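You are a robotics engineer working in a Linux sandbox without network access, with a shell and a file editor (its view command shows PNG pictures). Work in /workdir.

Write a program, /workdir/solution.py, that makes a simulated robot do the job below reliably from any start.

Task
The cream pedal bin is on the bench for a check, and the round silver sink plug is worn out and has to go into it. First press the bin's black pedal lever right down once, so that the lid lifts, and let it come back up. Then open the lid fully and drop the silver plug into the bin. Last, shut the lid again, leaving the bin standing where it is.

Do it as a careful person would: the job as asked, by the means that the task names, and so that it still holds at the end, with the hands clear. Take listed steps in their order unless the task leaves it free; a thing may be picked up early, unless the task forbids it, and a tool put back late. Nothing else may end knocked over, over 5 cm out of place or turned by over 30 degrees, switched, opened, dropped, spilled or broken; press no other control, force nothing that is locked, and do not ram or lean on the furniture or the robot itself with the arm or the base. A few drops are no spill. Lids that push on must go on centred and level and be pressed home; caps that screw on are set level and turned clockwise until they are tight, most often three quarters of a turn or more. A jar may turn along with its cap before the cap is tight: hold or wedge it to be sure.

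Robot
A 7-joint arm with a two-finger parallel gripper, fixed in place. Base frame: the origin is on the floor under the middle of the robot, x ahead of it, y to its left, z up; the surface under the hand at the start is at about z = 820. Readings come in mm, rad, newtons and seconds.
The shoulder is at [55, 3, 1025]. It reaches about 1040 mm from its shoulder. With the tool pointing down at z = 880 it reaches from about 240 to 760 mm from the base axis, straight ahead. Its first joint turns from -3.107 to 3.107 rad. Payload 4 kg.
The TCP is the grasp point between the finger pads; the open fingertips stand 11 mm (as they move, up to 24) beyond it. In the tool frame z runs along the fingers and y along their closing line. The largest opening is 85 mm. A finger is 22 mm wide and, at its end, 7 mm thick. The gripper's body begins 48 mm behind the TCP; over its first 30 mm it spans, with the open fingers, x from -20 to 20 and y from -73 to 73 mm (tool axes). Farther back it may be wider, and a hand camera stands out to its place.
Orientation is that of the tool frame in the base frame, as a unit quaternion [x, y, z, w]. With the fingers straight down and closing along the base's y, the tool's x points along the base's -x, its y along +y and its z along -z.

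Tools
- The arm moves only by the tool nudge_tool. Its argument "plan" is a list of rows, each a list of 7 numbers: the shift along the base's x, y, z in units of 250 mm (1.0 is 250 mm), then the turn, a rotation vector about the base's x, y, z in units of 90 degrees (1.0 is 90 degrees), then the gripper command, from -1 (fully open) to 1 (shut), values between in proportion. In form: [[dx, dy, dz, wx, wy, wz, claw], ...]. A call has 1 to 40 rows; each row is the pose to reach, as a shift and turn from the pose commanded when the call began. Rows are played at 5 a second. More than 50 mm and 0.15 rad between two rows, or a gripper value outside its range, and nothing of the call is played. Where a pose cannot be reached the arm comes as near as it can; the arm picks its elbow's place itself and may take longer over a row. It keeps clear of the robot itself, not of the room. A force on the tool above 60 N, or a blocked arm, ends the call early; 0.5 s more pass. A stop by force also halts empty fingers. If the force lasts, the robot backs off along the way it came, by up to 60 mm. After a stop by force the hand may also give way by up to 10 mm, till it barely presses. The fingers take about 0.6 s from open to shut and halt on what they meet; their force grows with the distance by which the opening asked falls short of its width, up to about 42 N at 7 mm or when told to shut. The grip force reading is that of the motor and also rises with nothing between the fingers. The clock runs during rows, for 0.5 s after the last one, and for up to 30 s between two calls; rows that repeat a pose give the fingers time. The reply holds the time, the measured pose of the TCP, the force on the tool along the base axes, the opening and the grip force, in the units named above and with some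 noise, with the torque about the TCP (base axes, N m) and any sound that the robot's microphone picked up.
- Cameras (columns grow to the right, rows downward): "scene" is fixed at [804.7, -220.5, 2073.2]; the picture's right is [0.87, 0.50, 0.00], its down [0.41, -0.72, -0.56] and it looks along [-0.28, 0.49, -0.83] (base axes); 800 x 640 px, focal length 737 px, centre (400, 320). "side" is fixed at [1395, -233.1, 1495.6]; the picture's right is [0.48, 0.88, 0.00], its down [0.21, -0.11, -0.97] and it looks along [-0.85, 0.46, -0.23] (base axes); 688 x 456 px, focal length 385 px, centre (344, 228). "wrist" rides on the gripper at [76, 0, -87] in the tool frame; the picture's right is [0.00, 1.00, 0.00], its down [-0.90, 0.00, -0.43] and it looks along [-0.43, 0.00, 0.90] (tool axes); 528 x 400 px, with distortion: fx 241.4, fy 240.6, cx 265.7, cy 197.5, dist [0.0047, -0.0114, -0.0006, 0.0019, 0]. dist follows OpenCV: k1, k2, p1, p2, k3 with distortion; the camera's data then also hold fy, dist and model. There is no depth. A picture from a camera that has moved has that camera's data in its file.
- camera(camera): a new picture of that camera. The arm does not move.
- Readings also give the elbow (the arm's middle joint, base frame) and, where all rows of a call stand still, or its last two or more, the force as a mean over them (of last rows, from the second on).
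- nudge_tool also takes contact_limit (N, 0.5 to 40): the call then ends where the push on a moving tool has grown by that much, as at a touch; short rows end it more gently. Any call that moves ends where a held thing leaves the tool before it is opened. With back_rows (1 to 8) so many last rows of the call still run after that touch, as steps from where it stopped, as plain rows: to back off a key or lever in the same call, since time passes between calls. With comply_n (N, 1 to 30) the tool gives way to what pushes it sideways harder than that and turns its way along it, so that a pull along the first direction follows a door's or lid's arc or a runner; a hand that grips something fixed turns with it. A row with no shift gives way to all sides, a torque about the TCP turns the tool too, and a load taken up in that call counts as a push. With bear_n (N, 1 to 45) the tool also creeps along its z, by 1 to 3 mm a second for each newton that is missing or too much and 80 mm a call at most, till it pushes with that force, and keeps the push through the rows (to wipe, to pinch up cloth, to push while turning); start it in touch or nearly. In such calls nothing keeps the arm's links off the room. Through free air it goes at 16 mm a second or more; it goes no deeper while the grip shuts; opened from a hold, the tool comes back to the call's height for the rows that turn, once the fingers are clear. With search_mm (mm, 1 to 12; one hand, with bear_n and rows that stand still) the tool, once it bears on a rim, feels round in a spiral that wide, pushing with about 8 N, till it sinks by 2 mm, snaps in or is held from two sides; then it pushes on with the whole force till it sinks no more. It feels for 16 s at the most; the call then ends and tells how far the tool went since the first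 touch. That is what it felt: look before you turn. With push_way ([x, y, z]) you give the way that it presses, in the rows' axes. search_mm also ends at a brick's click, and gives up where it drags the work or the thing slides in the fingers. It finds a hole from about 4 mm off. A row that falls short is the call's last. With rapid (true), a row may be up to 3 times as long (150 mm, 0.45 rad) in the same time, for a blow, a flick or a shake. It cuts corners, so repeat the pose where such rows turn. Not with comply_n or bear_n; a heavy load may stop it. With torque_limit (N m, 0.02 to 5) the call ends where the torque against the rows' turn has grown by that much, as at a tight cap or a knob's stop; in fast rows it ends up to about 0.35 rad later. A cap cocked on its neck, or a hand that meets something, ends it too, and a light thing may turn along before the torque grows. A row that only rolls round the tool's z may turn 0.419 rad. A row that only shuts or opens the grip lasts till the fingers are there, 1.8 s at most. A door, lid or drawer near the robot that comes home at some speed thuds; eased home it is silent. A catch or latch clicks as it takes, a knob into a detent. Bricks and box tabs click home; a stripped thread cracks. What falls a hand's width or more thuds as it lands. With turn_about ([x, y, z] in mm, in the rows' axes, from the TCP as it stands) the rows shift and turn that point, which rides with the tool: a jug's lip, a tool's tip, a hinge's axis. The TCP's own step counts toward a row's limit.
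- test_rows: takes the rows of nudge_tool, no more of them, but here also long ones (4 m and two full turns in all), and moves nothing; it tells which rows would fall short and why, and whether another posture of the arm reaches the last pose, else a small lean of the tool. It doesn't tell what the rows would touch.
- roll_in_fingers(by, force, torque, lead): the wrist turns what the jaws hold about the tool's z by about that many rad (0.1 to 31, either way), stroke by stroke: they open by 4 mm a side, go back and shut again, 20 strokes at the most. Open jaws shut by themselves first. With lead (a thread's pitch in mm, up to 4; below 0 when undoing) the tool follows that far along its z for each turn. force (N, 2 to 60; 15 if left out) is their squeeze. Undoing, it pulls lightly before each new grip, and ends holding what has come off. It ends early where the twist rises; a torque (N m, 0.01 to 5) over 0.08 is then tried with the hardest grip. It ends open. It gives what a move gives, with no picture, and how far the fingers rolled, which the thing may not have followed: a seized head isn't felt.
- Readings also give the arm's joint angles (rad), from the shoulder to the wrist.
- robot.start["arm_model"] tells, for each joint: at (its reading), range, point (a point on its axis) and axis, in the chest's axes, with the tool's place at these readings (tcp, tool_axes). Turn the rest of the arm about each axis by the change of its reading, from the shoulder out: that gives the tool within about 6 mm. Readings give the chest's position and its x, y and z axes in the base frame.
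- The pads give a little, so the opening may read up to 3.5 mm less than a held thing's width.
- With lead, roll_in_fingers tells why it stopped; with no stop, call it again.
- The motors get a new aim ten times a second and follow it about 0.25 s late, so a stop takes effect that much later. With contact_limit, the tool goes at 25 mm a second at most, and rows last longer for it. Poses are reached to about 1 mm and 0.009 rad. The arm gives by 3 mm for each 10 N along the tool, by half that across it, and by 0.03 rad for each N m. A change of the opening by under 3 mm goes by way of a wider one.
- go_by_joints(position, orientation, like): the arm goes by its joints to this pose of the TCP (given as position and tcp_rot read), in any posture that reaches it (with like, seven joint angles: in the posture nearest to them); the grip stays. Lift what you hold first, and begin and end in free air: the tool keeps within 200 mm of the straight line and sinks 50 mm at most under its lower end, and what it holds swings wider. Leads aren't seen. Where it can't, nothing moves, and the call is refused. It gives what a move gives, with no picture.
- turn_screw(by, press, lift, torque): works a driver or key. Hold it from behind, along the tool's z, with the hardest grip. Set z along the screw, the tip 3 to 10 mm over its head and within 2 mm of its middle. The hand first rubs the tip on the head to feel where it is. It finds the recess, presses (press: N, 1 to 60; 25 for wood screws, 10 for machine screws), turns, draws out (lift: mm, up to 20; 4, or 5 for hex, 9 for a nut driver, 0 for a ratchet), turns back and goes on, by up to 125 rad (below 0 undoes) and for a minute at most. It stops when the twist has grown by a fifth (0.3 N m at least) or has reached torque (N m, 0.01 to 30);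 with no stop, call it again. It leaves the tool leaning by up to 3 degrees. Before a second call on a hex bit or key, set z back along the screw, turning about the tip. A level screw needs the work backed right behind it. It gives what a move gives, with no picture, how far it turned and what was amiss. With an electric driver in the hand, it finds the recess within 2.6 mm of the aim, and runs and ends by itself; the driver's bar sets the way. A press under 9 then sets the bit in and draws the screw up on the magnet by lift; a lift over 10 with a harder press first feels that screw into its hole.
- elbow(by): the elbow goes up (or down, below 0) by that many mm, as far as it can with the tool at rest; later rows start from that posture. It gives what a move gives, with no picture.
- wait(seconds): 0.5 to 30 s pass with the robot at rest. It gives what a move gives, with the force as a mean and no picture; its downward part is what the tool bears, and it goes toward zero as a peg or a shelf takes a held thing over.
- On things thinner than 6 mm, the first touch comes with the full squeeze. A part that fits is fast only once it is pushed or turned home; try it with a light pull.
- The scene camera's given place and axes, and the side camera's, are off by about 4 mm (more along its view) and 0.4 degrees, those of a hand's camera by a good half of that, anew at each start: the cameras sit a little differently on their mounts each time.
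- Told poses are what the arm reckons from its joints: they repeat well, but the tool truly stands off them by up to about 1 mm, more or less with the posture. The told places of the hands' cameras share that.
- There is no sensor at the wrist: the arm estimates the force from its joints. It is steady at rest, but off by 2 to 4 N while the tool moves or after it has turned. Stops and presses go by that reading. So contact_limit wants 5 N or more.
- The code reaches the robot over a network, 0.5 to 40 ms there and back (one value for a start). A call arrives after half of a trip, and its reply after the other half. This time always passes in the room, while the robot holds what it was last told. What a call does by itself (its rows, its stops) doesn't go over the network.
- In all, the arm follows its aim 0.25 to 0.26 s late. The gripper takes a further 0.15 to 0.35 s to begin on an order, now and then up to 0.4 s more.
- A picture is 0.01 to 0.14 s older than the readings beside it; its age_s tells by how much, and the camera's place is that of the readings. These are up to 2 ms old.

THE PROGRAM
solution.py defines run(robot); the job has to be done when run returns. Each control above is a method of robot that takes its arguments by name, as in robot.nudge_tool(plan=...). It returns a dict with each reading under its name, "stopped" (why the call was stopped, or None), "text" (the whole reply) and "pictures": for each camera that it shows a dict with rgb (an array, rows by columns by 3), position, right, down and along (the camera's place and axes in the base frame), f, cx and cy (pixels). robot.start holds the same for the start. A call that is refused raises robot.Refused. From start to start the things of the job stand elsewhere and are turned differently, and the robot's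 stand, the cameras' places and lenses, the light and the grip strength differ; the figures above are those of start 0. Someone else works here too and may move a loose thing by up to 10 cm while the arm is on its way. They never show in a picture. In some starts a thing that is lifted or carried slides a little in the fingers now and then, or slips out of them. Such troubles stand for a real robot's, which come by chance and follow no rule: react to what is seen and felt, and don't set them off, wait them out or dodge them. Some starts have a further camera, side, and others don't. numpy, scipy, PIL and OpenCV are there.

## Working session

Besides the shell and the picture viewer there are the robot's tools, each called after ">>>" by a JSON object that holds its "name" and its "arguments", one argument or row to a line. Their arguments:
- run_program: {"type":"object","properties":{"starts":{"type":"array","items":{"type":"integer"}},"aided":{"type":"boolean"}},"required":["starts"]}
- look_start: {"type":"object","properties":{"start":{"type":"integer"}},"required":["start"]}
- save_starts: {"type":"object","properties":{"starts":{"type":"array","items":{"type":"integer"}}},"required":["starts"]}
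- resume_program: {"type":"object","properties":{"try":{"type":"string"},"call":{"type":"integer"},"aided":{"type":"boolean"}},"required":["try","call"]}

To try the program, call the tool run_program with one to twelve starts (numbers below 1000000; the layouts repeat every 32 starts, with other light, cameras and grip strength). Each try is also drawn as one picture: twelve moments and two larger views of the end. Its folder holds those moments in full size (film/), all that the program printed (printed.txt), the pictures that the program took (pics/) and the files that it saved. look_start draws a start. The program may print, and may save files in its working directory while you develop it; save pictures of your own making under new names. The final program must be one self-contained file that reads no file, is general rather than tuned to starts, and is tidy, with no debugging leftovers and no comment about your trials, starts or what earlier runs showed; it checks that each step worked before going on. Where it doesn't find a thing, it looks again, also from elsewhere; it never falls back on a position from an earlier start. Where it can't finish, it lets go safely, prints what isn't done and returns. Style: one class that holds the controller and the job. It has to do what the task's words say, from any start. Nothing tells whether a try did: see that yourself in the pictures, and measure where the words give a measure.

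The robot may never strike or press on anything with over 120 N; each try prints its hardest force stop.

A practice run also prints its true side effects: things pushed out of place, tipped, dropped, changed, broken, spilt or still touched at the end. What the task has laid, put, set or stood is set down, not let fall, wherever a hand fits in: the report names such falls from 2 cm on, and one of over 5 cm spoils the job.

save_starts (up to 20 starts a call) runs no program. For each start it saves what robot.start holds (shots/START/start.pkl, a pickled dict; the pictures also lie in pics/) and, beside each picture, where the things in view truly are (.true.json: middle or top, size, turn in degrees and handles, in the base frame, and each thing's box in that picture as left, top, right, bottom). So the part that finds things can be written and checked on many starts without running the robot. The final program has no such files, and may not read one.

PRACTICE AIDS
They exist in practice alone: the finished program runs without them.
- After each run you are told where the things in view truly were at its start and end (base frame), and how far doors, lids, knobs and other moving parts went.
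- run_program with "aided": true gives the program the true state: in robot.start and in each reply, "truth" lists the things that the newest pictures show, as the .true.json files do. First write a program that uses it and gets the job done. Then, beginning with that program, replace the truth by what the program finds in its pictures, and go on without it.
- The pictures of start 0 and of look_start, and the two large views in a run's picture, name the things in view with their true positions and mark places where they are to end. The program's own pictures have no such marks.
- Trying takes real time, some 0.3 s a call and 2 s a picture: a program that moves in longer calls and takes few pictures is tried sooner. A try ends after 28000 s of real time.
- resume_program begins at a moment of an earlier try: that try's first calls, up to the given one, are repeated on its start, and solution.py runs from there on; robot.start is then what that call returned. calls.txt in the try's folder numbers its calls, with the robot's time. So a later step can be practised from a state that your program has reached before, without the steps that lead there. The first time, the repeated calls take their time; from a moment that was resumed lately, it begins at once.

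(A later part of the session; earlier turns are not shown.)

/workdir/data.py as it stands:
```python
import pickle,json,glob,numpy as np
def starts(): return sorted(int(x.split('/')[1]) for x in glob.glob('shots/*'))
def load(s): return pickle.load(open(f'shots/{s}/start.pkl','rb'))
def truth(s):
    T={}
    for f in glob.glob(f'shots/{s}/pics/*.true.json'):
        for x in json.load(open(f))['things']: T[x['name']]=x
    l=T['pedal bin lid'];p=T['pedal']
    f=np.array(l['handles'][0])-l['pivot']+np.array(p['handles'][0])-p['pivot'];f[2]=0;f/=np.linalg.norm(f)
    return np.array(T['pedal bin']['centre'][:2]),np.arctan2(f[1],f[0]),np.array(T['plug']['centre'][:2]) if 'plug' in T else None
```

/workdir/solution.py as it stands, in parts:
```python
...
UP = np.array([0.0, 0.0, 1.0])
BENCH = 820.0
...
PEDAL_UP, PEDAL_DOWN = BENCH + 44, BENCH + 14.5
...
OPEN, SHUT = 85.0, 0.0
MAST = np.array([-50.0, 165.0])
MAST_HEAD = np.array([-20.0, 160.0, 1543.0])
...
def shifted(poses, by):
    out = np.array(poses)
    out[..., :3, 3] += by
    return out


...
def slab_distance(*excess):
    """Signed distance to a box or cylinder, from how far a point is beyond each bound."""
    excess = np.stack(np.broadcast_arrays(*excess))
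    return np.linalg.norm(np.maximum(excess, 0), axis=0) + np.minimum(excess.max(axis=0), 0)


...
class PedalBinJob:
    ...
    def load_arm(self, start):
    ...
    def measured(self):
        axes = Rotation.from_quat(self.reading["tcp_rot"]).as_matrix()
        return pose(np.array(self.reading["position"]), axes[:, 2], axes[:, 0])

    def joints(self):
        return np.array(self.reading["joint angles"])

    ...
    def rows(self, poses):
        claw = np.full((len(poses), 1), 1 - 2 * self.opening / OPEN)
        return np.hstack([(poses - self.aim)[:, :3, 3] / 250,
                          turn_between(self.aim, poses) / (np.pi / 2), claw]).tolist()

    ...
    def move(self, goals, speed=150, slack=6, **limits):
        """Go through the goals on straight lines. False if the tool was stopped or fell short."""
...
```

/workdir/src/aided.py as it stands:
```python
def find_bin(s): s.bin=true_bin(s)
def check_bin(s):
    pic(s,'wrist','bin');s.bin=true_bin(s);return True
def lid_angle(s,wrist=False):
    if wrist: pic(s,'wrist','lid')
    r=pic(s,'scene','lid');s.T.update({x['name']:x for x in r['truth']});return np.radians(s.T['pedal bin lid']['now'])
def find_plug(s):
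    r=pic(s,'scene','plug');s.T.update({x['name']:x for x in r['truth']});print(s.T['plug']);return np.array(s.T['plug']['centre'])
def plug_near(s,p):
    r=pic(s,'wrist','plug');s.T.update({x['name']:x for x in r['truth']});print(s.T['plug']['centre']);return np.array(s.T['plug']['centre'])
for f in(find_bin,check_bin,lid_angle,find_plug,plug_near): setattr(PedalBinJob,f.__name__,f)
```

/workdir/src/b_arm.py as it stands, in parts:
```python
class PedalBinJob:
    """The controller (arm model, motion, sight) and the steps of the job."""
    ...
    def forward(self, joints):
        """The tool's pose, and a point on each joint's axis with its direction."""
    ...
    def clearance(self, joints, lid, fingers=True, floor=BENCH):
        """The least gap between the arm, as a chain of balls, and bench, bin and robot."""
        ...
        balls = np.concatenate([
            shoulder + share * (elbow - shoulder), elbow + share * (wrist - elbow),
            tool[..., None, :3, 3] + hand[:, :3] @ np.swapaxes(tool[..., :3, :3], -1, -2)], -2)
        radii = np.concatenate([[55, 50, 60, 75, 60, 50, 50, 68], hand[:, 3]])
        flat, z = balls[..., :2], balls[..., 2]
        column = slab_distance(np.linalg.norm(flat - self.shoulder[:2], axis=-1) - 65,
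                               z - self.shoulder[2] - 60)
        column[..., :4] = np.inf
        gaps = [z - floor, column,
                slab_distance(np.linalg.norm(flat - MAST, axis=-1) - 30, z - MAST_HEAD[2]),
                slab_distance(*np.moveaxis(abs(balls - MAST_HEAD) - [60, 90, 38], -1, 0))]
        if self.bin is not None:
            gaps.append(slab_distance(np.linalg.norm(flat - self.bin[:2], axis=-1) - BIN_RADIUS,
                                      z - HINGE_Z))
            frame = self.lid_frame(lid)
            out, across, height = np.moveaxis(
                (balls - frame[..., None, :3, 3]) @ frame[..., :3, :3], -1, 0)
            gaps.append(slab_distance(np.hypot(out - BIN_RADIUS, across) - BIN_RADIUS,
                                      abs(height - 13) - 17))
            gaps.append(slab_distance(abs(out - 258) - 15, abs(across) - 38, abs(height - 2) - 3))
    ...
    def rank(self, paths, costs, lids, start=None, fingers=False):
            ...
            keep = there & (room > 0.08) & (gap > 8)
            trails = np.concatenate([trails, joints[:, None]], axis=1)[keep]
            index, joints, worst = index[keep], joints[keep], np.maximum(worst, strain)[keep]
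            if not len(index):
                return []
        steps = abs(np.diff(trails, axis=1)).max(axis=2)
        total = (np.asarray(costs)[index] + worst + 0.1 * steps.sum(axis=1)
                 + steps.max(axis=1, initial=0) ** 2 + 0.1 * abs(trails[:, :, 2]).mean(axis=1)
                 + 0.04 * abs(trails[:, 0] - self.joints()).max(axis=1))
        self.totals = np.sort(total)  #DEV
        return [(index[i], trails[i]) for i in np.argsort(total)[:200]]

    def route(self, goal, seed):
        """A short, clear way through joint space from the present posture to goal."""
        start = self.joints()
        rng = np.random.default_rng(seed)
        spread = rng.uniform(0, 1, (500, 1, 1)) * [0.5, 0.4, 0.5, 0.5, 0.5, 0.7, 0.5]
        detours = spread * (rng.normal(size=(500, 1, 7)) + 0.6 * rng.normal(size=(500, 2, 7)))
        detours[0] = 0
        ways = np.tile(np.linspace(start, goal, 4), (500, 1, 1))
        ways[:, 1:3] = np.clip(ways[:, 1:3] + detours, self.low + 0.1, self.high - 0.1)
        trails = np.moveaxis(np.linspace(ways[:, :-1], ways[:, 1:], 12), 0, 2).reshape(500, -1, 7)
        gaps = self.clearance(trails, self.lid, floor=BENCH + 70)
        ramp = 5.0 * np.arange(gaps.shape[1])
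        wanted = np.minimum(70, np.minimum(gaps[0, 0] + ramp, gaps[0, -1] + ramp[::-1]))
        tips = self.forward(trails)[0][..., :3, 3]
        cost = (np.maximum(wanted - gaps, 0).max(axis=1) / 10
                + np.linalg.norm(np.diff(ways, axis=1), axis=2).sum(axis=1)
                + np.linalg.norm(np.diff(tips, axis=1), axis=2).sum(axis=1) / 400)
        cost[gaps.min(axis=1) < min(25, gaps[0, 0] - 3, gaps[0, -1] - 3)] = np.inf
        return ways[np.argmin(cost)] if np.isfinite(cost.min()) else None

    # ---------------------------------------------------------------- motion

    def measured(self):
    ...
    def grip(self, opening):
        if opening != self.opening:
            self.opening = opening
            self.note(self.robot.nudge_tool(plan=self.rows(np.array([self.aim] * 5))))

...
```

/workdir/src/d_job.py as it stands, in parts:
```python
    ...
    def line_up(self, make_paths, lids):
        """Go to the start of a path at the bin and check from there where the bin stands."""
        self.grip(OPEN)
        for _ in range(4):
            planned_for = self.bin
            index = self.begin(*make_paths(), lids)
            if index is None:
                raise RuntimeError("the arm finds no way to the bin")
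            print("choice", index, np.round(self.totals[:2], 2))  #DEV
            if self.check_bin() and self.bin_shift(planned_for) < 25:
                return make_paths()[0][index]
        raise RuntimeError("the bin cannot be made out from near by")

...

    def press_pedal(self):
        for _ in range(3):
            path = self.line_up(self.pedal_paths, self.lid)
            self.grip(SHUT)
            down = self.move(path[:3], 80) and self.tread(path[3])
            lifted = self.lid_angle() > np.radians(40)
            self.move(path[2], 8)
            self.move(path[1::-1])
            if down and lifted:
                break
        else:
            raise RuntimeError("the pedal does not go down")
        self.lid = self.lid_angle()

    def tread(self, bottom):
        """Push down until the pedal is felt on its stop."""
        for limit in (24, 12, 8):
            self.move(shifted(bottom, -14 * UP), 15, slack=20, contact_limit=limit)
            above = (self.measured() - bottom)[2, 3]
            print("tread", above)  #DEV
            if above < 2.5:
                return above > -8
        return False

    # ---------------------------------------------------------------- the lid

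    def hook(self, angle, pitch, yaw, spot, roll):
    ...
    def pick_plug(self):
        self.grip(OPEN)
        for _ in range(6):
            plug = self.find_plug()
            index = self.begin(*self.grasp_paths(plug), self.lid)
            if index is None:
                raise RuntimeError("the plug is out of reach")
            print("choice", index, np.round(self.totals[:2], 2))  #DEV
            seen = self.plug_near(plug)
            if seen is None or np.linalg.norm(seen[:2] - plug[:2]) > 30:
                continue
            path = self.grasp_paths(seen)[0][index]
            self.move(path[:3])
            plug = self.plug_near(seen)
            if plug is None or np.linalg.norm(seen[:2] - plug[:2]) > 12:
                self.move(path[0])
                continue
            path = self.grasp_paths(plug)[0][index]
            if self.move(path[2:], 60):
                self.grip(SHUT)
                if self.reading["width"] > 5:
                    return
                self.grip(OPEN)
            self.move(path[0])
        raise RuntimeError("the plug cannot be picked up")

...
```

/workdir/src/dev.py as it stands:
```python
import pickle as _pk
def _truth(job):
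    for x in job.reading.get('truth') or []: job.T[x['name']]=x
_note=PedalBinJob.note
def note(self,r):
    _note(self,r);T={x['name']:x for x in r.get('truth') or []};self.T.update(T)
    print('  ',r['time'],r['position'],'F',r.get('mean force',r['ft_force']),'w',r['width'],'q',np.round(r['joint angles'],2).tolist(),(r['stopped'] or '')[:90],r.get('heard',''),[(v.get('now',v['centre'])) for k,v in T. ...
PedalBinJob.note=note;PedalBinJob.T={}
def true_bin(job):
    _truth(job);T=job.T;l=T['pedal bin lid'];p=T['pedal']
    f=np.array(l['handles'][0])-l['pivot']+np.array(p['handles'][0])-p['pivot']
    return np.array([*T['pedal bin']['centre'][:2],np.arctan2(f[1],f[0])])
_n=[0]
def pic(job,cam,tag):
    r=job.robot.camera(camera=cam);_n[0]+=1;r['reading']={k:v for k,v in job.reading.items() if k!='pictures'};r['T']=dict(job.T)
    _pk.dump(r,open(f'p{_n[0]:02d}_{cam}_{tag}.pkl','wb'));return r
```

```bash
cd /workdir; cut -c1-200 runs/007_start2/printed.txt | head -32; cat > t2.py <<'E'
import re,glob,types,numpy as np,solution as S
from data import *
np.set_printoptions(suppress=True,precision=2,linewidth=200)
j=S.PedalBinJob(types.SimpleNamespace(start=load(2)))
for f in sorted(glob.glob('runs/007*/printed.txt')):
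    for l in open(f):
        if l.startswith('REFUSED'):
            q=np.array(l[l.index('[')+1:l.index(']')].split(),float);T=j.forward(q)[0];print(f[5:17],q,T[:3,3],T[:3,2])
E
python3 t2.py
```

```text
   3.2 [612.4, -126.1, 1167.1] F [1.0, 2.3, -4.3] w 85.3 q [-0.46, 0.38, 0.18, 1.24, -0.77, 1.37, -2.3]   [-0.0, [646.0, 97.0, 992.0]] []
   5.7 [657.2, -306.7, 1319.9] F [2.7, 1.7, -7.0] w 85.3 q [-0.99, 0.44, -0.14, 1.25, -1.38, 1.1, -1.85]   [-0.0, [646.0, 97.0, 992.0]] []
   8.3 [712.5, 215.5, 1437.0] F [0.7, 0.8, -5.4] w 85.3 q [-0.31, 0.43, -0.41, 1.32, -1.82, 0.92, -1.88]   [-0.0, [646.0, 97.0, 992.0]] []
   11.0 [401.6, 603.1, 1500.4] F [3.8, 2.3, -5.7] w 85.3 q [0.41, 0.41, -0.61, 1.38, -2.28, 0.75, -1.92]   [-0.0, [646.0, 97.0, 992.0]] []
   14.4 [544.2, 522.0, 1150.0] F [2.2, 2.7, -3.5] w 85.3 q [0.62, 0.38, -0.29, 1.58, -2.38, -0.18, -1.93]   [-0.0, [646.0, 97.0, 992.0]] []
   17.8 [461.2, 187.6, 991.3] F [-0.3, 1.2, -3.3] w 85.3 q [0.8, 0.35, -0.01, 1.77, -2.5, -1.11, -1.9]   [-0.0, [646.0, 97.0, 992.0]] []
choice 78 [1.25 1.3 ]
   20.2 [461.2, 188.1, 991.3] F [0.62, 0.5, -4.23] w 0.0 q [0.8, 0.35, -0.01, 1.77, -2.5, -1.12, -1.9]   [-0.0, [646.0, 97.0, 992.0]] []
   22.9 [494.5, 155.3, 902.3] F [0.08, 0.41, -2.51] w 0.0 q [0.74, 0.5, 0.04, 1.89, -2.39, -0.85, -2.01]   [-0.0, [646.0, 97.0, 992.0]] []
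   27.4 [495.3, 155.1, 861.9] F [-2.5, 1.1, 3.3] w 0.0 q [0.77, 0.58, 0.08, 1.94, -2.31, -0.75, -2.13] stopped in row 20: the force on the tool changed by as much as was asked; the commanded po click 
tread 1.2177337856804797
   33.5 [495.7, 154.9, 901.2] F [0.08, 0.68, -1.31] w 0.0 q [0.73, 0.5, 0.04, 1.89, -2.39, -0.84, -2.0]  thud [-0.0, [646.0, 97.0, 992.0]] []
   35.2 [461.2, 188.1, 990.8] F [-0.61, 0.4, -2.68] w 0.0 q [0.79, 0.36, -0.03, 1.77, -2.5, -1.12, -1.91]   [-0.0, [646.0, 97.0, 992.0]] []
   37.6 [461.2, 188.1, 990.7] F [0.09, 0.21, -2.65] w 85.3 q [0.79, 0.36, -0.03, 1.77, -2.5, -1.12, -1.91]   [-0.0, [646.0, 97.0, 992.0]] []
   41.5 [307.7, 426.8, 1155.7] F [2.6, 1.0, -3.3] w 85.3 q [0.78, 0.35, -1.0, 1.57, -2.03, -1.5, -1.66]   [-0.0, [646.0, 97.0, 992.0]] []
   44.6 [445.2, 329.3, 1257.9] F [0.5, -0.5, -3.3] w 85.3 q [0.1, 0.26, -1.37, 1.52, -1.92, -1.43, -0.83]   [-0.0, [646.0, 97.0, 992.0]] []
   47.6 [472.7, 156.9, 1235.9] F [0.5, -0.5, 0.0] w 85.3 q [-0.53, 0.24, -1.74, 1.69, -1.94, -1.52, -0.06]   [-0.0, [646.0, 97.0, 992.0]] []
choice 29 [0.89 0.95]
   49.5 [511.7, 143.4, 1206.8] F [0.28, -0.48, 0.06] w 85.3 q [-0.46, 0.3, -1.6, 1.74, -1.86, -1.44, -0.09]   [-0.0, [646.0, 97.0, 992.0]] []
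   51.7 [535.1, 135.4, 1189.4] F [0.92, -0.4, -2.04] w 85.3 q [-0.43, 0.34, -1.53, 1.76, -1.81, -1.4, -0.11]   [-0.0, [646.0, 97.0, 992.0]] []
   53.0 [534.8, 135.2, 1201.5] F [0.53, -0.13, -2.1] w 85.3 q [-0.45, 0.34, -1.56, 1.73, -1.82, -1.42, -0.08]   [-0.0, [646.0, 97.0, 992.0]] []
   58.3 [753.5, 60.0, 1474.0] F [2.42, -0.8, -0.49] w 85.3 q [-0.05, 0.58, -1.26, 0.68, -1.41, -1.34, 0.71]   [86.8, [646.0, 97.0, 992.0]] []
   60.5 [780.4, 50.9, 1474.3] F [0.54, -0.71, -0.1] w 85.3 q [-0.02, 0.62, -1.24, 0.6, -1.38, -1.29, 0.75]   [94.0, [646.0, 97.0, 992.0]] []
   62.4 [697.9, 78.9, 1495.7] F [0.39, -0.45, -1.96] w 85.3 q [-0.08, 0.47, -1.27, 0.79, -1.45, -1.39, 0.65]   [94.0, [646.0, 97.0, 992.0]] []
{'name': 'plug', 'centre': [526.0, 352.0, 833.0], 'size': [68.0, 68.0, 27.0], 'yaw': 86.0, 'tilt': 0, 'foot_top_z': [820.0, 847.0], 'handles': [[526.0, 352.0, 842.0]]}
REFUSED it found no way there; nothing moved [-0.1   0.45 -1.04  1.07 -1.1  -0.84  0.41]
REFUSED it found no way there; nothing moved [ 0.04  0.46 -0.73  0.92 -1.03 -0.26  0.27]
REFUSED it found no way there; nothing moved [ 0.11  0.47 -0.74  0.9  -0.96 -0.49  0.43]
NOT FOLLOWED [[ 0.64  0.71  0.    1.02 -0.    1.42  0.  ]
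 [ 0.64  0.81 -0.    1.24  0.    1.08  0.  ]]
REFUSED it found no way there; nothing moved [-0.1   0.45 -1.04  1.07 -1.1  -0.84  0.5 ]
REFUSED it found no way there; nothing moved [ 0.04  0.46 -0.73  0.92 -1.03 -0.26  0.44]
007_start2/p [-0.1   0.45 -1.04  1.07 -1.1  -0.84  0.41] [ 747.45  173.8  1549.75] [ 0.97 -0.07  0.21]
007_start2/p [ 0.04  0.46 -0.73  0.92 -1.03 -0.26  0.27] [ 757.83  284.03 1594.46] [0.89 0.33 0.33]
007_start2/p [ 0.11  0.47 -0.74  0.9  -0.96 -0.49  0.43] [ 753.69  262.62 1614.87] [0.91 0.17 0.38]
007_start2/p [-0.1   0.45 -1.04  1.07 -1.1  -0.84  0.5 ] [ 747.45  173.79 1549.75] [ 0.97 -0.07  0.21]
007_start2/p [ 0.04  0.46 -0.73  0.92 -1.03 -0.26  0.44] [ 757.83  284.03 1594.46] [0.89 0.33 0.33]
007_start2/p [ 0.11  0.47 -0.74  0.9  -0.96 -0.49  0.6 ] [ 753.69  262.61 1614.87] [0.91 0.17 0.38]
007_start2/p [-0.1   0.45 -1.04  1.07 -1.1  -0.84  0.33] [ 747.45  173.8  1549.75] [ 0.97 -0.07  0.21]
007_start2/p [ 0.04  0.46 -0.73  0.92 -1.03 -0.26  0.09] [ 757.83  284.04 1594.46] [0.89 0.33 0.33]
007_start2/p [ 0.11  0.47 -0.74  0.9  -0.96 -0.49  0.25] [ 753.69  262.62 1614.87] [0.91 0.17 0.38]
007_start2/p [-0.03  0.58 -1.07  0.87 -0.85 -0.32  0.36] [ 756.26  309.95 1605.51] [0.85 0.38 0.38]
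007_start2/p [ 0.01  0.57 -0.98  0.88 -0.83 -0.38  0.32] [ 767.8   299.53 1595.38] [0.87 0.32 0.37]
007_start2/p [-0.08  0.5  -1.    1.05 -0.77 -0.31  0.29] [ 736.7   322.88 1562.2 ] [0.85 0.42 0.31]
007_start2/p [ 0.17  0.45 -0.61  0.99 -0.95 -0.5   0.59] [ 759.91  275.75 1573.58] [0.92 0.17 0.34]
007_start2/p [ 0.13  0.47 -0.53  0.93 -1.16 -0.24  0.35] [ 788.13  278.17 1550.53] [0.92 0.3  0.25]
007_start2/p [ 0.2   0.46 -0.62  0.93 -1.15 -0.43  0.52] [ 756.53  306.44 1570.65] [0.93 0.24 0.28]
007_start4/p [ 0.26  0.51 -0.46  1.18 -0.73 -0.74  1.32] [ 787.37  267.66 1477.  ] [0.94 0.06 0.34]
```

View /workdir/runs/007_start11/film.png

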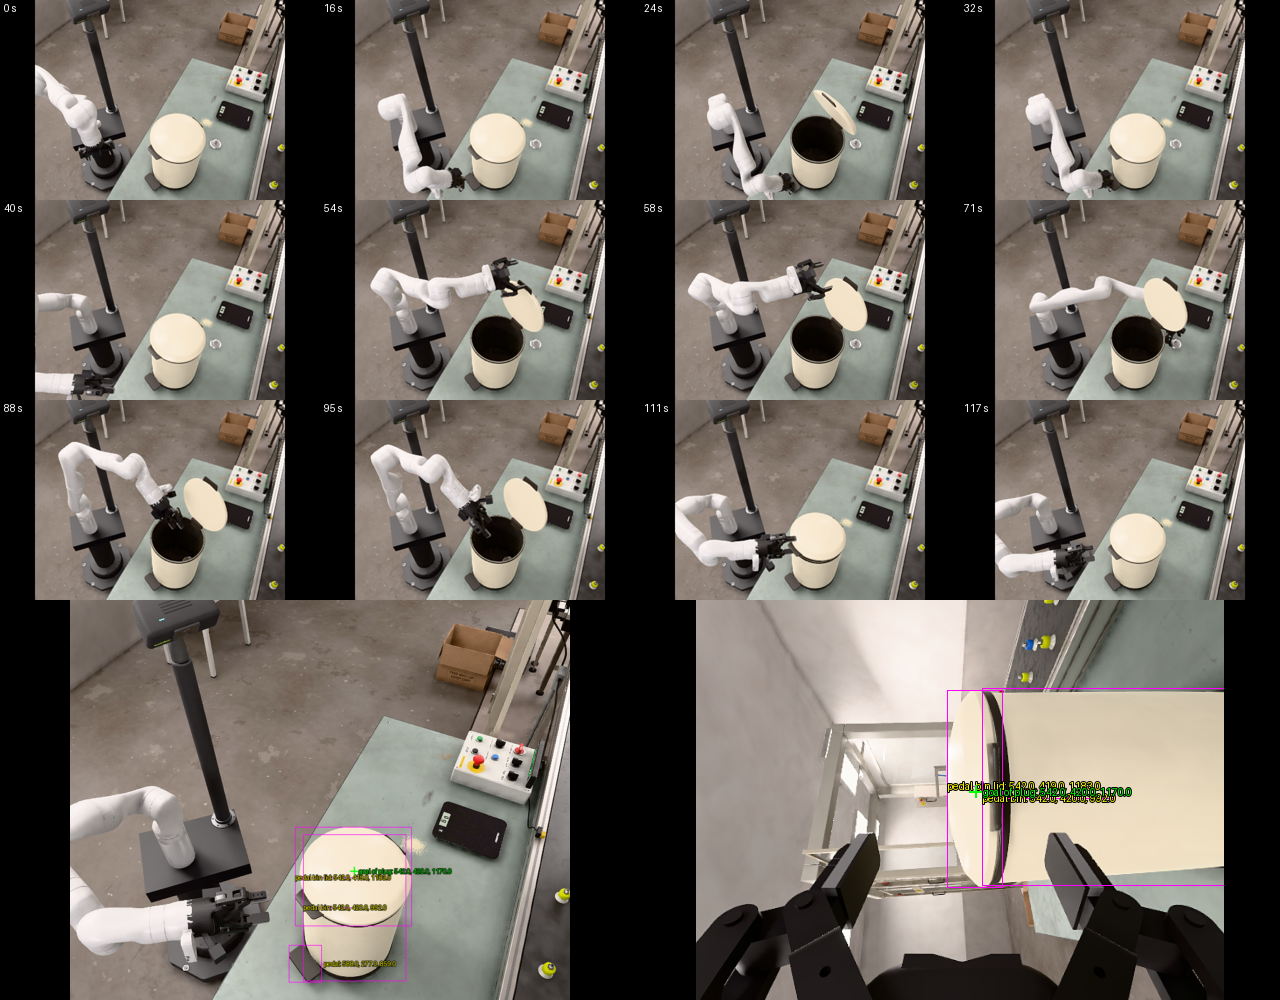

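```bash
cd /workdir; sed -n 26,32p runs/007_start2/calls.txt; cat > exp.py <<'E'
def run(robot):
    s=PedalBinJob.__new__(PedalBinJob);s.robot=robot;s.reading=robot.start;s.heard=[];s.opening=OPEN;s.bin=None
    print([k for k in robot.start])
    s.load_arm(START);s.aim=s.measured();q0=s.joints()
    def go(q,sign=1,like=True):
        q=np.array(q);T=s.forward(q)[0];qu=sign*Rotation.from_matrix(T[:3,:3]).as_quat()
        try:
            s.note(robot.go_by_joints(position=T[:3,3].tolist(),orientation=qu.tolist(),**({'like':q.tolist()} if like else {})));print('ok',np.round(q,2),np.round(qu,2),sign,like);s.aim=s.measured();return True
        except robot.Refused as e: print('no',np.round(q,2),np.round(T[:3,3]),np.round(qu,2),sign,like,e)
    g=np.array([-0.1,0.45,-1.04,1.07,-1.1,-0.84,0.41])
    print(robot.test_rows(plan=s.rows(s.forward(g[None])[0]))['text'])
    go(g) or go(g,-1) or go(g,1,False)
    for k in(.1,.3,.6,1): go(q0+k*(g-q0))
    s.move(s.forward(g)[0])
    go([0.04,0.46,-0.73,0.92,-1.03,-0.26,0.27]);go([0.11,0.47,-0.74,0.9,-0.96,-0.49,0.43]);go([0.26,0.51,-0.46,1.18,-0.73,-0.74,1.32]);go([0.3, 0.38, -0.26, 1.11, -0.78, -0.09, 1.51])
E
python3 -c "
from data import *
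d=load(2);print('START=',{k:d[k] for k in('arm_model','chest axes','chest position')})" > /tmp/st.py;  cat src/[abd]_*.py src/dev.py /tmp/st.py exp.py > solution.py
```

```text
26 60.5 s nudge_tool
27 62.4 s nudge_tool
28 62.4 s camera
29 62.4 s camera
30 62.5 s camera
```

>>> {"name": "resume_program", "arguments": {
  "try": "007_start2",
  "call": 27,
  "aided": true
}}

```text
start 2: the program ran to its end; ended at 78 s after 13 calls; force stops 0; side effects: none; picture: runs/008_start2/film.png
truly, at the start (base frame, mm): pedal middle [504.0, 146.0, 859.0], turned to -0.0 degrees (shut 0.0, open 6.0); pedal bin lid middle [645.0, 97.0, 1183.0], turned to -0.0 degrees (shut 0.0, open 94.0); plug middle [526.0, 352.0, 833.0], turned 86.0 degrees; pedal bin middle [646.0, 97.0, 992.0], turned -109.0 degrees; weed killer sachet middle [555.0, -250.0, 823.0], turned 13.0 degrees; weed killer sachet middle [680.0, -245.0, 823.0], turned 7.0 degrees; sponge middle [550.0, -375.0, 836.0]; rubber stamp middle [675.0, -365.0, 859.0], turned -90.0 degrees; spares drawer middle [412.0, -32.0, 701.0], slid to 0.0 (shut 0.0, open 340.0)
truly, at the end (base frame, mm): pedal middle [504.0, 146.0, 859.0], turned to -0.0 degrees (shut 0.0, open 6.0); pedal bin lid middle [786.0, 49.0, 1294.0], turned to 94.0 degrees (shut 0.0, open 94.0); plug middle [526.0, 352.0, 833.0], turned 86.0 degrees; pedal bin middle [646.0, 97.0, 992.0], turned -109.0 degrees
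truly, parts that move: pedal turns from 0 (shut) to 6 (open) degrees: -0 at the start, -0 to 6.4 on the way, -0 at the end; pedal bin lid turns from 0 (shut) to 94 (open) degrees: -0 at the start, -0 to 94 on the way, 94 at the end; spares drawer slides from 0 (shut) to 340 (open) mm: 0 at the start, 0 to 0 on the way, 0 at the end; emergency stop slides from 0 (shut) to 8 (open) mm: 0 at the start, 0 to 0 on the way, 0 at the end; check scale tare button slides from 0 (shut) to 2 (open) mm: -0 at the start, -0 to -0 on the way, -0 at the end; belt direction switch turns from 0 (shut) to 60 (open) degrees: 0 at the start, 0 to 0 on the way, 0 at the end; count reset button slides from 0 (shut) to 4 (open) mm: -0 at the start, -0 to -0 on the way, -0 at the end; belt speed switch turns from 0 (shut) to 60 (open) degrees: 0 at the start, 0 to 0 on the way, 0 at the end
, 'moment', 'width', 'finger_force', 'joint angles', 'elbow', "joints allow a turn about the tool's z of", 'chest position', 'chest axes', 'truth', 'pictures', 'arm_model']
every row is in reach
no [-0.1   0.45 -1.04  1.07 -1.1  -0.84  0.41] [ 747.  174. 1550.] [ 0.49 -0.4   0.64 -0.45] 1 True it found no way there; nothing moved
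no [-0.1   0.45 -1.04  1.07 -1.1  -0.84  0.41] [ 747.  174. 1550.] [-0.49  0.4  -0.64  0.45] -1 True it found no way there; nothing moved
no [-0.1   0.45 -1.04  1.07 -1.1  -0.84  0.41] [ 747.  174. 1550.] [ 0.49 -0.4   0.64 -0.45] 1 False it found no way there; nothing moved
   63.3 [704.8, 83.6, 1507.4] F [-1.0, -1.6, -0.6] w 85.3 q [-0.07, 0.47, -1.25, 0.81, -1.41, -1.35, 0.63]   [94.0, [646.0, 97.0, 992.0]] []
ok [-0.08  0.47 -1.25  0.82 -1.42 -1.34  0.62] [-0.45  0.62 -0.52  0.37] 1 True
   64.4 [717.3, 96.1, 1527.0] F [0.7, 0.6, -1.7] w 85.3 q [-0.08, 0.46, -1.19, 0.87, -1.36, -1.23, 0.58]   [94.0, [646.0, 97.0, 992.0]] []
ok [-0.09  0.46 -1.2   0.88 -1.34 -1.23  0.58] [-0.45  0.58 -0.56  0.39] 1 True
   65.6 [733.0, 123.3, 1546.2] F [1.1, -2.8, -1.7] w 85.3 q [-0.08, 0.45, -1.11, 0.96, -1.24, -1.06, 0.5]   [94.0, [646.0, 97.0, 992.0]] []
ok [-0.09  0.46 -1.13  0.96 -1.24 -1.06  0.5 ] [ 0.45 -0.5   0.6  -0.42] 1 True
   66.9 [748.0, 173.9, 1549.7] F [-0.7, 0.3, -0.1] w 85.3 q [-0.09, 0.45, -1.03, 1.07, -1.11, -0.84, 0.42]   [94.0, [646.0, 97.0, 992.0]] []
ok [-0.1   0.45 -1.04  1.07 -1.1  -0.84  0.41] [ 0.49 -0.4   0.64 -0.45] 1 True
   68.1 [747.0, 173.9, 1550.0] F [-0.56, -0.85, 0.1] w 85.3 q [-0.1, 0.45, -1.03, 1.07, -1.11, -0.84, 0.41]   [94.0, [646.0, 97.0, 992.0]] []
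   70.5 [757.7, 283.6, 1594.3] F [1.6, -1.6, -2.9] w 85.3 q [0.04, 0.46, -0.72, 0.92, -1.04, -0.26, 0.27]   [94.0, [646.0, 97.0, 992.0]] []
ok [ 0.04  0.46 -0.73  0.92 -1.03 -0.26  0.27] [ 0.54 -0.23  0.59 -0.56] 1 True
   72.0 [753.6, 262.7, 1614.7] F [0.2, -0.5, -2.3] w 85.3 q [0.11, 0.47, -0.74, 0.9, -0.96, -0.49, 0.43]   [94.0, [646.0, 97.0, 992.0]] []
ok [ 0.11  0.47 -0.74  0.9  -0.96 -0.49  0.43] [ 0.51 -0.23  0.68 -0.48] 1 True
   75.3 [787.3, 268.0, 1476.6] F [0.2, -1.0, 2.0] w 85.3 q [0.27, 0.51, -0.44, 1.18, -0.73, -0.74, 1.31]   [94.0, [646.0, 97.0, 992.0]] []
ok [ 0.26  0.51 -0.46  1.18 -0.73 -0.74  1.32] [0.57 0.1  0.81 0.09] 1 True
   77.9 [749.2, 341.9, 1492.4] F [-2.8, -2.2, 1.3] w 85.3 q [0.3, 0.38, -0.27, 1.11, -0.79, -0.09, 1.53]   [94.0, [646.0, 97.0, 992.0]] []
ok [ 0.3   0.38 -0.26  1.11 -0.78 -0.09  1.51] [0.56 0.34 0.76 0.06] 1 True
```

```bash
cd /workdir; cat > ed.py <<'E'
import re
def sub(path,old,new,n=1):
    s=open(path).read();assert s.count(old)>=1,old;assert n==0 or s.count(old)==n,(s.count(old),old);open(path,'w').write(s.replace(old,new))
def method(path,name,text):
    s=open(path).read();m=re.search(r'(    @staticmethod\n)?    def %s\('%name,s);assert m,name
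    e=re.search(r'\n(    (def |@|# ---)|\ndef |\Z)',s[m.end():]);j=m.end()+e.start()+1
    open(path,'w').write(s[:m.start()]+(text.strip('\n')+'\n\n' if text else '')+s[j:])
E
python3 - <<'E'
from ed import *
A='src/b_arm.py';J='src/d_job.py'
method(A,'route','''
    def route(self, goal, seed):
        """A short, clear way through joint space from the present posture to goal."""
        rng = np.random.default_rng(seed)
        best = np.linspace(self.joints(), goal, 4)
        for scale in (0.7, 0.5, 0.3, 0.2, 0.1):
            ways = np.tile(best, (200, 1, 1))
            ways[1:, 1:3] += rng.uniform(0, scale, (199, 1, 1)) * (
                rng.normal(size=(199, 1, 7)) + rng.normal(size=(199, 2, 7)))
            ways[:, 1:3] = np.clip(ways[:, 1:3], self.low + 0.1, self.high - 0.1)
            trails = np.linspace(ways[:, :-1], ways[:, 1:], 12, axis=2).reshape(200, -1, 7)
            gaps = self.clearance(trails, self.lid, floor=BENCH + 70)
            ramp = 8.0 * np.arange(gaps.shape[1])
            wanted = np.minimum(70, np.minimum(gaps[0, 0] + ramp, gaps[0, -1] + ramp[::-1]))
            tips = self.forward(trails)[0][..., :3, 3]
            cost = (np.maximum(wanted - gaps, 0).max(axis=1) / 10
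                    + np.linalg.norm(np.diff(ways, axis=1), axis=2).sum(axis=1)
                    + np.linalg.norm(np.diff(tips, axis=1), axis=2).sum(axis=1) / 400)
            best, gaps = ways[np.argmin(cost)], gaps[np.argmin(cost)]
        print("route", np.round([gaps[0], gaps.min(), gaps[-1], cost.min()], 1))  #DEV
        return best if gaps.min() > min(25, gaps[0] - 5, gaps[-1] - 5) else None
''')
method(A,'hop','''
    def hop(self, goal, splits=5):
        """Go straight through joint space, in pieces small enough for the robot to accept."""
        trail = np.linspace(self.joints(), goal, 9)
        tools = self.forward(trail)[0]
        tips = tools[:, :3, 3]
        if np.linalg.norm(tips - np.linspace(tips[0], tips[-1], 9), axis=1).max() < 80:
            try:
                self.note(self.robot.go_by_joints(
                    position=tips[-1].tolist(), like=goal.tolist(),
                    orientation=Rotation.from_matrix(tools[-1, :3, :3]).as_quat().tolist()))
            except self.robot.Refused:
                print("REFUSED", splits, np.round(goal, 2))  #DEV
                if not splits:
                    return self.move(tools[1:])
            else:
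                self.aim = self.measured() if self.reading["stopped"] else tools[-1]
                return not self.reading["stopped"] and abs(self.joints() - goal).max() < 0.3
        return splits > 0 and self.hop(trail[4], splits - 1) and self.hop(goal, splits - 1)
''')
sub(A,'''        gaps = [z - floor, column,
                slab_distance(np.linalg.norm(flat - MAST, axis=-1) - 30, z - MAST_HEAD[2]),
                slab_distance(*np.moveaxis(abs(balls - MAST_HEAD) - [60, 90, 38], -1, 0))]
''','''        mast = slab_distance(np.linalg.norm(flat - MAST, axis=-1) - 30, z - MAST_HEAD[2])
        head = slab_distance(*np.moveaxis(abs(balls - MAST_HEAD) - [60, 90, 38], -1, 0))
        # The robot watches its own parts itself, so a smaller gap to them will do.
        gaps = [z - floor, radii + 3 * (np.min([column, mast, head], axis=0) - radii)]
''')
sub(A,"0.04 * abs(trails[:, 0] - self.joints()).max(axis=1))","0.04 * abs(trails[:, 0] - self.joints()).sum(axis=1))")
method(J,'press_pedal','''
    def press_pedal(self):
        for _ in range(3):
            path = self.line_up(self.pedal_paths, self.lid)
            self.grip(SHUT)
            down = self.move(path[:3], 80) and self.tread(path[3])
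            lifted = self.lid_angle() > np.radians(40)
            travel = PEDAL_UP - PEDAL_DOWN
            self.move(shifted(path[3], (travel - 13) * UP), 8, slack=20)
            self.move(shifted(path[3], (travel - 2) * UP), 2, slack=20)
            self.move(path[2::-1])
            if down and lifted:
                break
        else:
            raise RuntimeError("the pedal does not go down")
        self.lid = self.lid_angle()
''')
method(J,'tread','''
    def tread(self, bottom):
        """Push until the force climbs while the hand stays: the pedal is then on its stop."""
        free, height = self.reading["ft_force"][2], np.inf
        for beyond in range(4, 22, 3):
            went = self.move(shifted(bottom, -beyond * UP), 15, slack=30, contact_limit=35)
            before, height = height, self.reading["position"][2]
            if not went or (self.reading["ft_force"][2] - free > 17 and before - height < 1):
                print("tread", height - bottom[2, 3])  #DEV
                return abs(height - bottom[2, 3]) < 6
        return False
''')
sub(J,'''            if self.move(path[2:], 60):''','''            self.grip(50)
            if self.move(path[2:], 60):''')
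sub(J,'''        self.grip(OPEN)
        for _ in range(6):
''','''        for _ in range(6):
            self.grip(OPEN)
''')
sub('src/dev.py',"    print('  ',","    _p('  ',")
E
cat >> src/dev.py <<'E'
import builtins as _b
def _p(*a):
    with open('log.txt','a') as f: _b.print(*a,file=f)
print=_p
E
cat src/[abd]_*.py src/dev.py src/aided.py > solution.py
```

```text
(no output)
```

>>> {"name": "run_program", "arguments": {
  "starts": [0,1,2,3,5,7,9,13,17],
  "aided": true
}}

```text
start 0: the program ran to its end; ended at 126 s after 69 calls; force stops 0; side effects: none; picture: runs/009_start0/film.png
truly, at the start (base frame, mm): pedal middle [663.0, 73.0, 859.0], turned to -0.0 degrees (shut 0.0, open 6.0); pedal bin lid middle [681.0, 221.0, 1183.0], turned to -0.0 degrees (shut 0.0, open 94.0); plug middle [502.0, 639.0, 833.0], turned -146.0 degrees; pedal bin middle [681.0, 222.0, 992.0], turned -7.0 degrees; weed killer sachet middle [655.0, -109.0, 823.0], turned 13.0 degrees; sponge middle [650.0, -234.0, 836.0]
truly, at the end (base frame, mm): pedal middle [663.0, 73.0, 859.0], turned to -0.0 degrees (shut 0.0, open 6.0); pedal bin lid middle [681.0, 221.0, 1183.0], turned to -0.0 degrees (shut 0.0, open 94.0); plug middle [687.0, 223.0, 857.0], turned -99.0 degrees; pedal bin middle [681.0, 222.0, 992.0], turned -7.0 degrees; weed killer sachet middle [655.0, -109.0, 823.0], turned 13.0 degrees; sponge middle [650.0, -234.0, 836.0]
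truly, parts that move: pedal turns from 0 (shut) to 6 (open) degrees: -0 at the start, -0 to 6.5 on the way, -0 at the end; pedal bin lid turns from 0 (shut) to 94 (open) degrees: -0 at the start, -0 to 94 on the way, -0 at the end; spares drawer slides from 0 (shut) to 340 (open) mm: 0 at the start, 0 to 0 on the way, 0 at the end; tool drawer slides from 0 (shut) to 340 (open) mm: 0 at the start, 0 to 0 on the way, 0 at the end; emergency stop slides from 0 (shut) to 8 (open) mm: 0 at the start, 0 to 0 on the way, 0 at the end; belt stop button slides from 0 (shut) to 4 (open) mm: -0 at the start, -0 to -0 on the way, -0 at the end; check scale tare button slides from 0 (shut) to 2 (open) mm: -0 at the start, -0 to -0 on the way, -0 at the end; count reset button slides from 0 (shut) to 4 (open) mm: -0 at the start, -0 to -0 on the way, -0 at the end

start 1: the program ran to its end; ended at 115 s after 61 calls; force stops 0; side effects: none; picture: runs/009_start1/film.png
truly, at the start (base frame, mm): pedal middle [55.0, -715.0, 859.0], turned to -0.0 degrees (shut 0.0, open 6.0); pedal bin lid middle [202.0, -739.0, 1183.0], turned to -0.0 degrees (shut 0.0, open 94.0); plug middle [645.0, -637.0, 833.0], turned 178.0 degrees; pedal bin middle [203.0, -739.0, 992.0], turned -99.0 degrees
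truly, at the end (base frame, mm): pedal middle [55.0, -715.0, 859.0], turned to -0.0 degrees (shut 0.0, open 6.0); pedal bin lid middle [202.0, -739.0, 1183.0], turned to -0.0 degrees (shut 0.0, open 94.0); plug middle [209.0, -732.0, 857.0], turned -167.0 degrees; pedal bin middle [203.0, -739.0, 992.0], turned -99.0 degrees; weed killer sachet middle [-19.0, -755.0, 823.0], turned -77.0 degrees; sponge middle [-144.0, -750.0, 836.0]; rubber stamp middle [-134.0, -875.0, 859.0], turned -180.0 degrees; weed killer sachet middle [-14.0, -880.0, 823.0], turned -83.0 degrees
truly, parts that move: pedal turns from 0 (shut) to 6 (open) degrees: -0 at the start, -0 to 6.5 on the way, -0 at the end; pedal bin lid turns from 0 (shut) to 94 (open) degrees: -0 at the start, -0 to 94 on the way, -0 at the end; tool drawer slides from 0 (shut) to 340 (open) mm: 0 at the start, 0 to 0 on the way, 0 at the end; spares drawer slides from 0 (shut) to 340 (open) mm: 0 at the start, 0 to 0 on the way, 0 at the end; check scale tare button slides from 0 (shut) to 2 (open) mm: -0 at the start, -0 to -0 on the way, -0 at the end

start 2: the program ran to its end; ended at 133 s after 69 calls; force stops 0; side effects: none; picture: runs/009_start2/film.png
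truly, at the start (base frame, mm): pedal middle [504.0, 146.0, 859.0], turned to -0.0 degrees (shut 0.0, open 6.0); pedal bin lid middle [645.0, 97.0, 1183.0], turned to -0.0 degrees (shut 0.0, open 94.0); plug middle [526.0, 352.0, 833.0], turned 86.0 degrees; pedal bin middle [646.0, 97.0, 992.0], turned -109.0 degrees; weed killer sachet middle [555.0, -250.0, 823.0], turned 13.0 degrees; weed killer sachet middle [680.0, -245.0, 823.0], turned 7.0 degrees; sponge middle [550.0, -375.0, 836.0]; rubber stamp middle [675.0, -365.0, 859.0], turned -90.0 degrees; spares drawer middle [412.0, -32.0, 701.0], slid to 0.0 (shut 0.0, open 340.0)
truly, at the end (base frame, mm): pedal middle [504.0, 146.0, 859.0], turned to -0.0 degrees (shut 0.0, open 6.0); pedal bin lid middle [645.0, 97.0, 1183.0], turned to -0.0 degrees (shut 0.0, open 94.0); plug middle [647.0, 90.0, 857.0], turned 64.0 degrees; pedal bin middle [646.0, 97.0, 992.0], turned -109.0 degrees
truly, parts that move: pedal turns from 0 (shut) to 6 (open) degrees: -0 at the start, -0 to 6.5 on the way, -0 at the end; pedal bin lid turns from 0 (shut) to 94 (open) degrees: -0 at the start, -0 to 94 on the way, -0 at the end; spares drawer slides from 0 (shut) to 340 (open) mm: 0 at the start, 0 to 0 on the way, 0 at the end; check scale tare button slides from 0 (shut) to 2 (open) mm: -0 at the start, -0 to -0 on the way, -0 at the end; emergency stop slides from 0 (shut) to 8 (open) mm: 0 at the start, 0 to 0 on the way, 0 at the end; belt direction switch turns from 0 (shut) to 60 (open) degrees: 0 at the start, 0 to 0 on the way, 0 at the end; count reset button slides from 0 (shut) to 4 (open) mm: -0 at the start, -0 to -0 on the way, -0 at the end; belt speed switch turns from 0 (shut) to 60 (open) degrees: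 0 at the start, 0 to 0 on the way, 0 at the end

start 3: the program ran to its end; ended at 133 s after 67 calls; force stops 0; side effects: none; picture: runs/009_start3/film.png
truly, at the start (base frame, mm): pedal middle [774.0, -33.0, 859.0], turned to -0.0 degrees (shut 0.0, open 6.0); pedal bin lid middle [802.0, -179.0, 1183.0], turned to -0.0 degrees (shut 0.0, open 94.0); plug middle [455.0, 154.0, 833.0], turned -93.0 degrees; pedal bin middle [802.0, -180.0, 992.0], turned -169.0 degrees
truly, at the end (base frame, mm): pedal middle [769.0, -31.0, 859.0], turned to -0.0 degrees (shut 0.0, open 6.0); pedal bin lid middle [798.0, -177.0, 1183.0], turned to -0.0 degrees (shut 0.0, open 94.0); plug middle [868.0, -205.0, 861.0], turned -50.0 degrees; pedal bin middle [798.0, -178.0, 992.0], turned -169.0 degrees; check scale tare button middle [714.0, 75.0, 839.0], slid to -0.0 (shut 0.0, open 2.0); check scale middle [800.0, 130.0, 829.0], turned -90.0 degrees; emergency stop middle [750.0, 367.0, 925.0], slid to 0.0 (shut 0.0, open 8.0)
truly, parts that move: pedal turns from 0 (shut) to 6 (open) degrees: -0 at the start, -0 to 6.5 on the way, -0 at the end; pedal bin lid turns from 0 (shut) to 94 (open) degrees: -0 at the start, -0 to 94 on the way, -0 at the end; emergency stop slides from 0 (shut) to 8 (open) mm: 0 at the start, 0 to 0 on the way, 0 at the end; belt direction switch turns from 0 (shut) to 60 (open) degrees: 0 at the start, 0 to 0 on the way, 0 at the end; check scale tare button slides from 0 (shut) to 2 (open) mm: -0 at the start, -0 to -0 on the way, -0 at the end; belt speed switch turns from 0 (shut) to 60 (open) degrees: 0 at the start, 0 to 0 on the way, 0 at the end; spares drawer slides from 0 (shut) to 340 (open) mm: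 0 at the start, 0 to 0 on the way, 0 at the end

start 5: the program ran to its end; ended at 122 s after 61 calls; force stops 0; side effects: none; picture: runs/009_start5/film.png
truly, at the start (base frame, mm): pedal middle [640.0, 255.0, 859.0], turned to -0.0 degrees (shut 0.0, open 6.0); pedal bin lid middle [748.0, 153.0, 1183.0], turned to -0.0 degrees (shut 0.0, open 94.0); plug middle [307.0, 365.0, 833.0], turned 0.0 degrees; pedal bin middle [749.0, 152.0, 992.0], turned -133.0 degrees; weed killer sachet middle [605.0, -225.0, 823.0], turned 13.0 degrees; weed killer sachet middle [730.0, -220.0, 823.0], turned 7.0 degrees; sponge middle [600.0, -350.0, 836.0]; rubber stamp middle [725.0, -340.0, 859.0], turned -90.0 degrees
truly, at the end (base frame, mm): pedal middle [640.0, 255.0, 859.0], turned to -0.0 degrees (shut 0.0, open 6.0); pedal bin lid middle [748.0, 153.0, 1183.0], turned to -0.0 degrees (shut 0.0, open 94.0); plug middle [754.0, 147.0, 857.0], turned 6.0 degrees; pedal bin middle [749.0, 152.0, 992.0], turned -133.0 degrees
truly, parts that move: pedal turns from 0 (shut) to 6 (open) degrees: -0 at the start, -0 to 6.5 on the way, -0 at the end; pedal bin lid turns from 0 (shut) to 94 (open) degrees: -0 at the start, -0 to 94 on the way, -0 at the end; check scale tare button slides from 0 (shut) to 2 (open) mm: -0 at the start, -0 to -0 on the way, -0 at the end

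start 7: the program ran to its end; ended at 128 s after 67 calls; force stops 0; side effects: none; picture: runs/009_start7/film.png
truly, at the start (base frame, mm): pedal middle [575.0, 185.0, 859.0], turned to -0.0 degrees (shut 0.0, open 6.0); pedal bin lid middle [609.0, 330.0, 1183.0], turned to -0.0 degrees (shut 0.0, open 94.0); plug middle [441.0, 534.0, 833.0], turned -140.0 degrees; pedal bin middle [610.0, 331.0, 992.0], turned -13.0 degrees
truly, at the end (base frame, mm): pedal middle [575.0, 185.0, 859.0], turned to -0.0 degrees (shut 0.0, open 6.0); pedal bin lid middle [609.0, 330.0, 1183.0], turned to -0.0 degrees (shut 0.0, open 94.0); plug middle [553.0, 326.0, 857.0], turned -104.0 degrees; pedal bin middle [610.0, 331.0, 992.0], turned -13.0 degrees; weed killer sachet middle [756.0, 100.0, 823.0], turned 58.0 degrees
truly, parts that move: pedal turns from 0 (shut) to 6 (open) degrees: -0 at the start, -0 to 6.5 on the way, -0 at the end; pedal bin lid turns from 0 (shut) to 94 (open) degrees: -0 at the start, -0 to 94 on the way, -0 at the end; spares drawer slides from 0 (shut) to 340 (open) mm: 0 at the start, 0 to 0 on the way, 0 at the end; tool drawer slides from 0 (shut) to 340 (open) mm: 0 at the start, 0 to 0 on the way, 0 at the end; check scale tare button slides from 0 (shut) to 2 (open) mm: -0 at the start, -0 to -0 on the way, -0 at the end

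start 9: the program ran to its end; ended at 125 s after 62 calls; force stops 0; side effects: none; picture: runs/009_start9/film.png
truly, at the start (base frame, mm): pedal middle [671.0, 41.0, 859.0], turned to -0.0 degrees (shut 0.0, open 6.0); pedal bin lid middle [728.0, 179.0, 1183.0], turned to -0.0 degrees (shut 0.0, open 94.0); plug middle [393.0, 136.0, 833.0], turned 30.0 degrees; pedal bin middle [728.0, 180.0, 992.0], turned -22.0 degrees; spares drawer middle [512.0, 168.0, 701.0], slid to 0.0 (shut 0.0, open 340.0)
truly, at the end (base frame, mm): pedal middle [671.0, 41.0, 859.0], turned to -0.0 degrees (shut 0.0, open 6.0); pedal bin lid middle [728.0, 179.0, 1183.0], turned to -0.0 degrees (shut 0.0, open 94.0); plug middle [646.0, 182.0, 857.0], turned 130.0 degrees; pedal bin middle [728.0, 180.0, 992.0], turned -22.0 degrees
truly, parts that move: pedal turns from 0 (shut) to 6 (open) degrees: -0 at the start, -0 to 6.5 on the way, -0 at the end; pedal bin lid turns from 0 (shut) to 94 (open) degrees: -0 at the start, -0 to 94 on the way, -0 at the end; spares drawer slides from 0 (shut) to 340 (open) mm: 0 at the start, 0 to 0 on the way, 0 at the end; tool drawer slides from 0 (shut) to 340 (open) mm: 0 at the start, 0 to 0 on the way, 0 at the end

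start 13: the program ran to its end; ended at 121 s after 62 calls; force stops 0; side effects: none; picture: runs/009_start13/film.png
truly, at the start (base frame, mm): pedal middle [335.0, 546.0, 859.0], turned to -0.0 degrees (shut 0.0, open 6.0); pedal bin lid middle [479.0, 583.0, 1183.0], turned to -0.0 degrees (shut 0.0, open 94.0); plug middle [137.0, 509.0, 833.0], turned -41.0 degrees; pedal bin middle [480.0, 583.0, 992.0], turned -76.0 degrees
truly, at the end (base frame, mm): pedal middle [335.0, 546.0, 859.0], turned to -0.0 degrees (shut 0.0, open 6.0); pedal bin lid middle [479.0, 583.0, 1183.0], turned to -0.0 degrees (shut 0.0, open 94.0); plug middle [481.0, 580.0, 857.0], turned -46.0 degrees; pedal bin middle [480.0, 583.0, 992.0], turned -76.0 degrees
truly, parts that move: pedal turns from 0 (shut) to 6 (open) degrees: -0 at the start, -0 to 6.5 on the way, -0 at the end; pedal bin lid turns from 0 (shut) to 94 (open) degrees: -0 at the start, -0 to 94 on the way, -0 at the end; spares drawer slides from 0 (shut) to 340 (open) mm: 0 at the start, 0 to 0 on the way, 0 at the end; tool drawer slides from 0 (shut) to 340 (open) mm: 0 at the start, 0 to 0 on the way, 0 at the end; check scale tare button slides from 0 (shut) to 2 (open) mm: -0 at the start, -0 to -0 on the way, -0 at the end

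start 17: the program ran to its end; ended at 125 s after 70 calls; force stops 0; side effects: none; picture: runs/009_start17/film.png
truly, at the start (base frame, mm): pedal middle [658.0, 56.0, 859.0], turned to -0.0 degrees (shut 0.0, open 6.0); pedal bin lid middle [704.0, -86.0, 1183.0], turned to -0.0 degrees (shut 0.0, open 94.0); plug middle [298.0, 105.0, 833.0], turned 1.0 degrees; pedal bin middle [704.0, -87.0, 992.0], turned -162.0 degrees; spares drawer middle [412.0, 68.0, 701.0], slid to 0.0 (shut 0.0, open 340.0)
truly, at the end (base frame, mm): pedal middle [658.0, 56.0, 859.0], turned to -0.0 degrees (shut 0.0, open 6.0); pedal bin lid middle [704.0, -86.0, 1183.0], turned to -0.0 degrees (shut 0.0, open 94.0); plug middle [705.0, -95.0, 857.0], turned 24.0 degrees; pedal bin middle [704.0, -87.0, 992.0], turned -162.0 degrees
truly, parts that move: pedal turns from 0 (shut) to 6 (open) degrees: -0 at the start, -0 to 6.5 on the way, -0 at the end; pedal bin lid turns from 0 (shut) to 94 (open) degrees: -0 at the start, -0 to 94 on the way, -0 at the end; spares drawer slides from 0 (shut) to 340 (open) mm: 0 at the start, 0 to 0 on the way, 0 at the end; check scale tare button slides from 0 (shut) to 2 (open) mm: -0 at the start, -0 to -0 on the way, -0 at the end; tool drawer slides from 0 (shut) to 340 (open) mm: 0 at the start, 0 to 0 on the way, 0 at the end
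```

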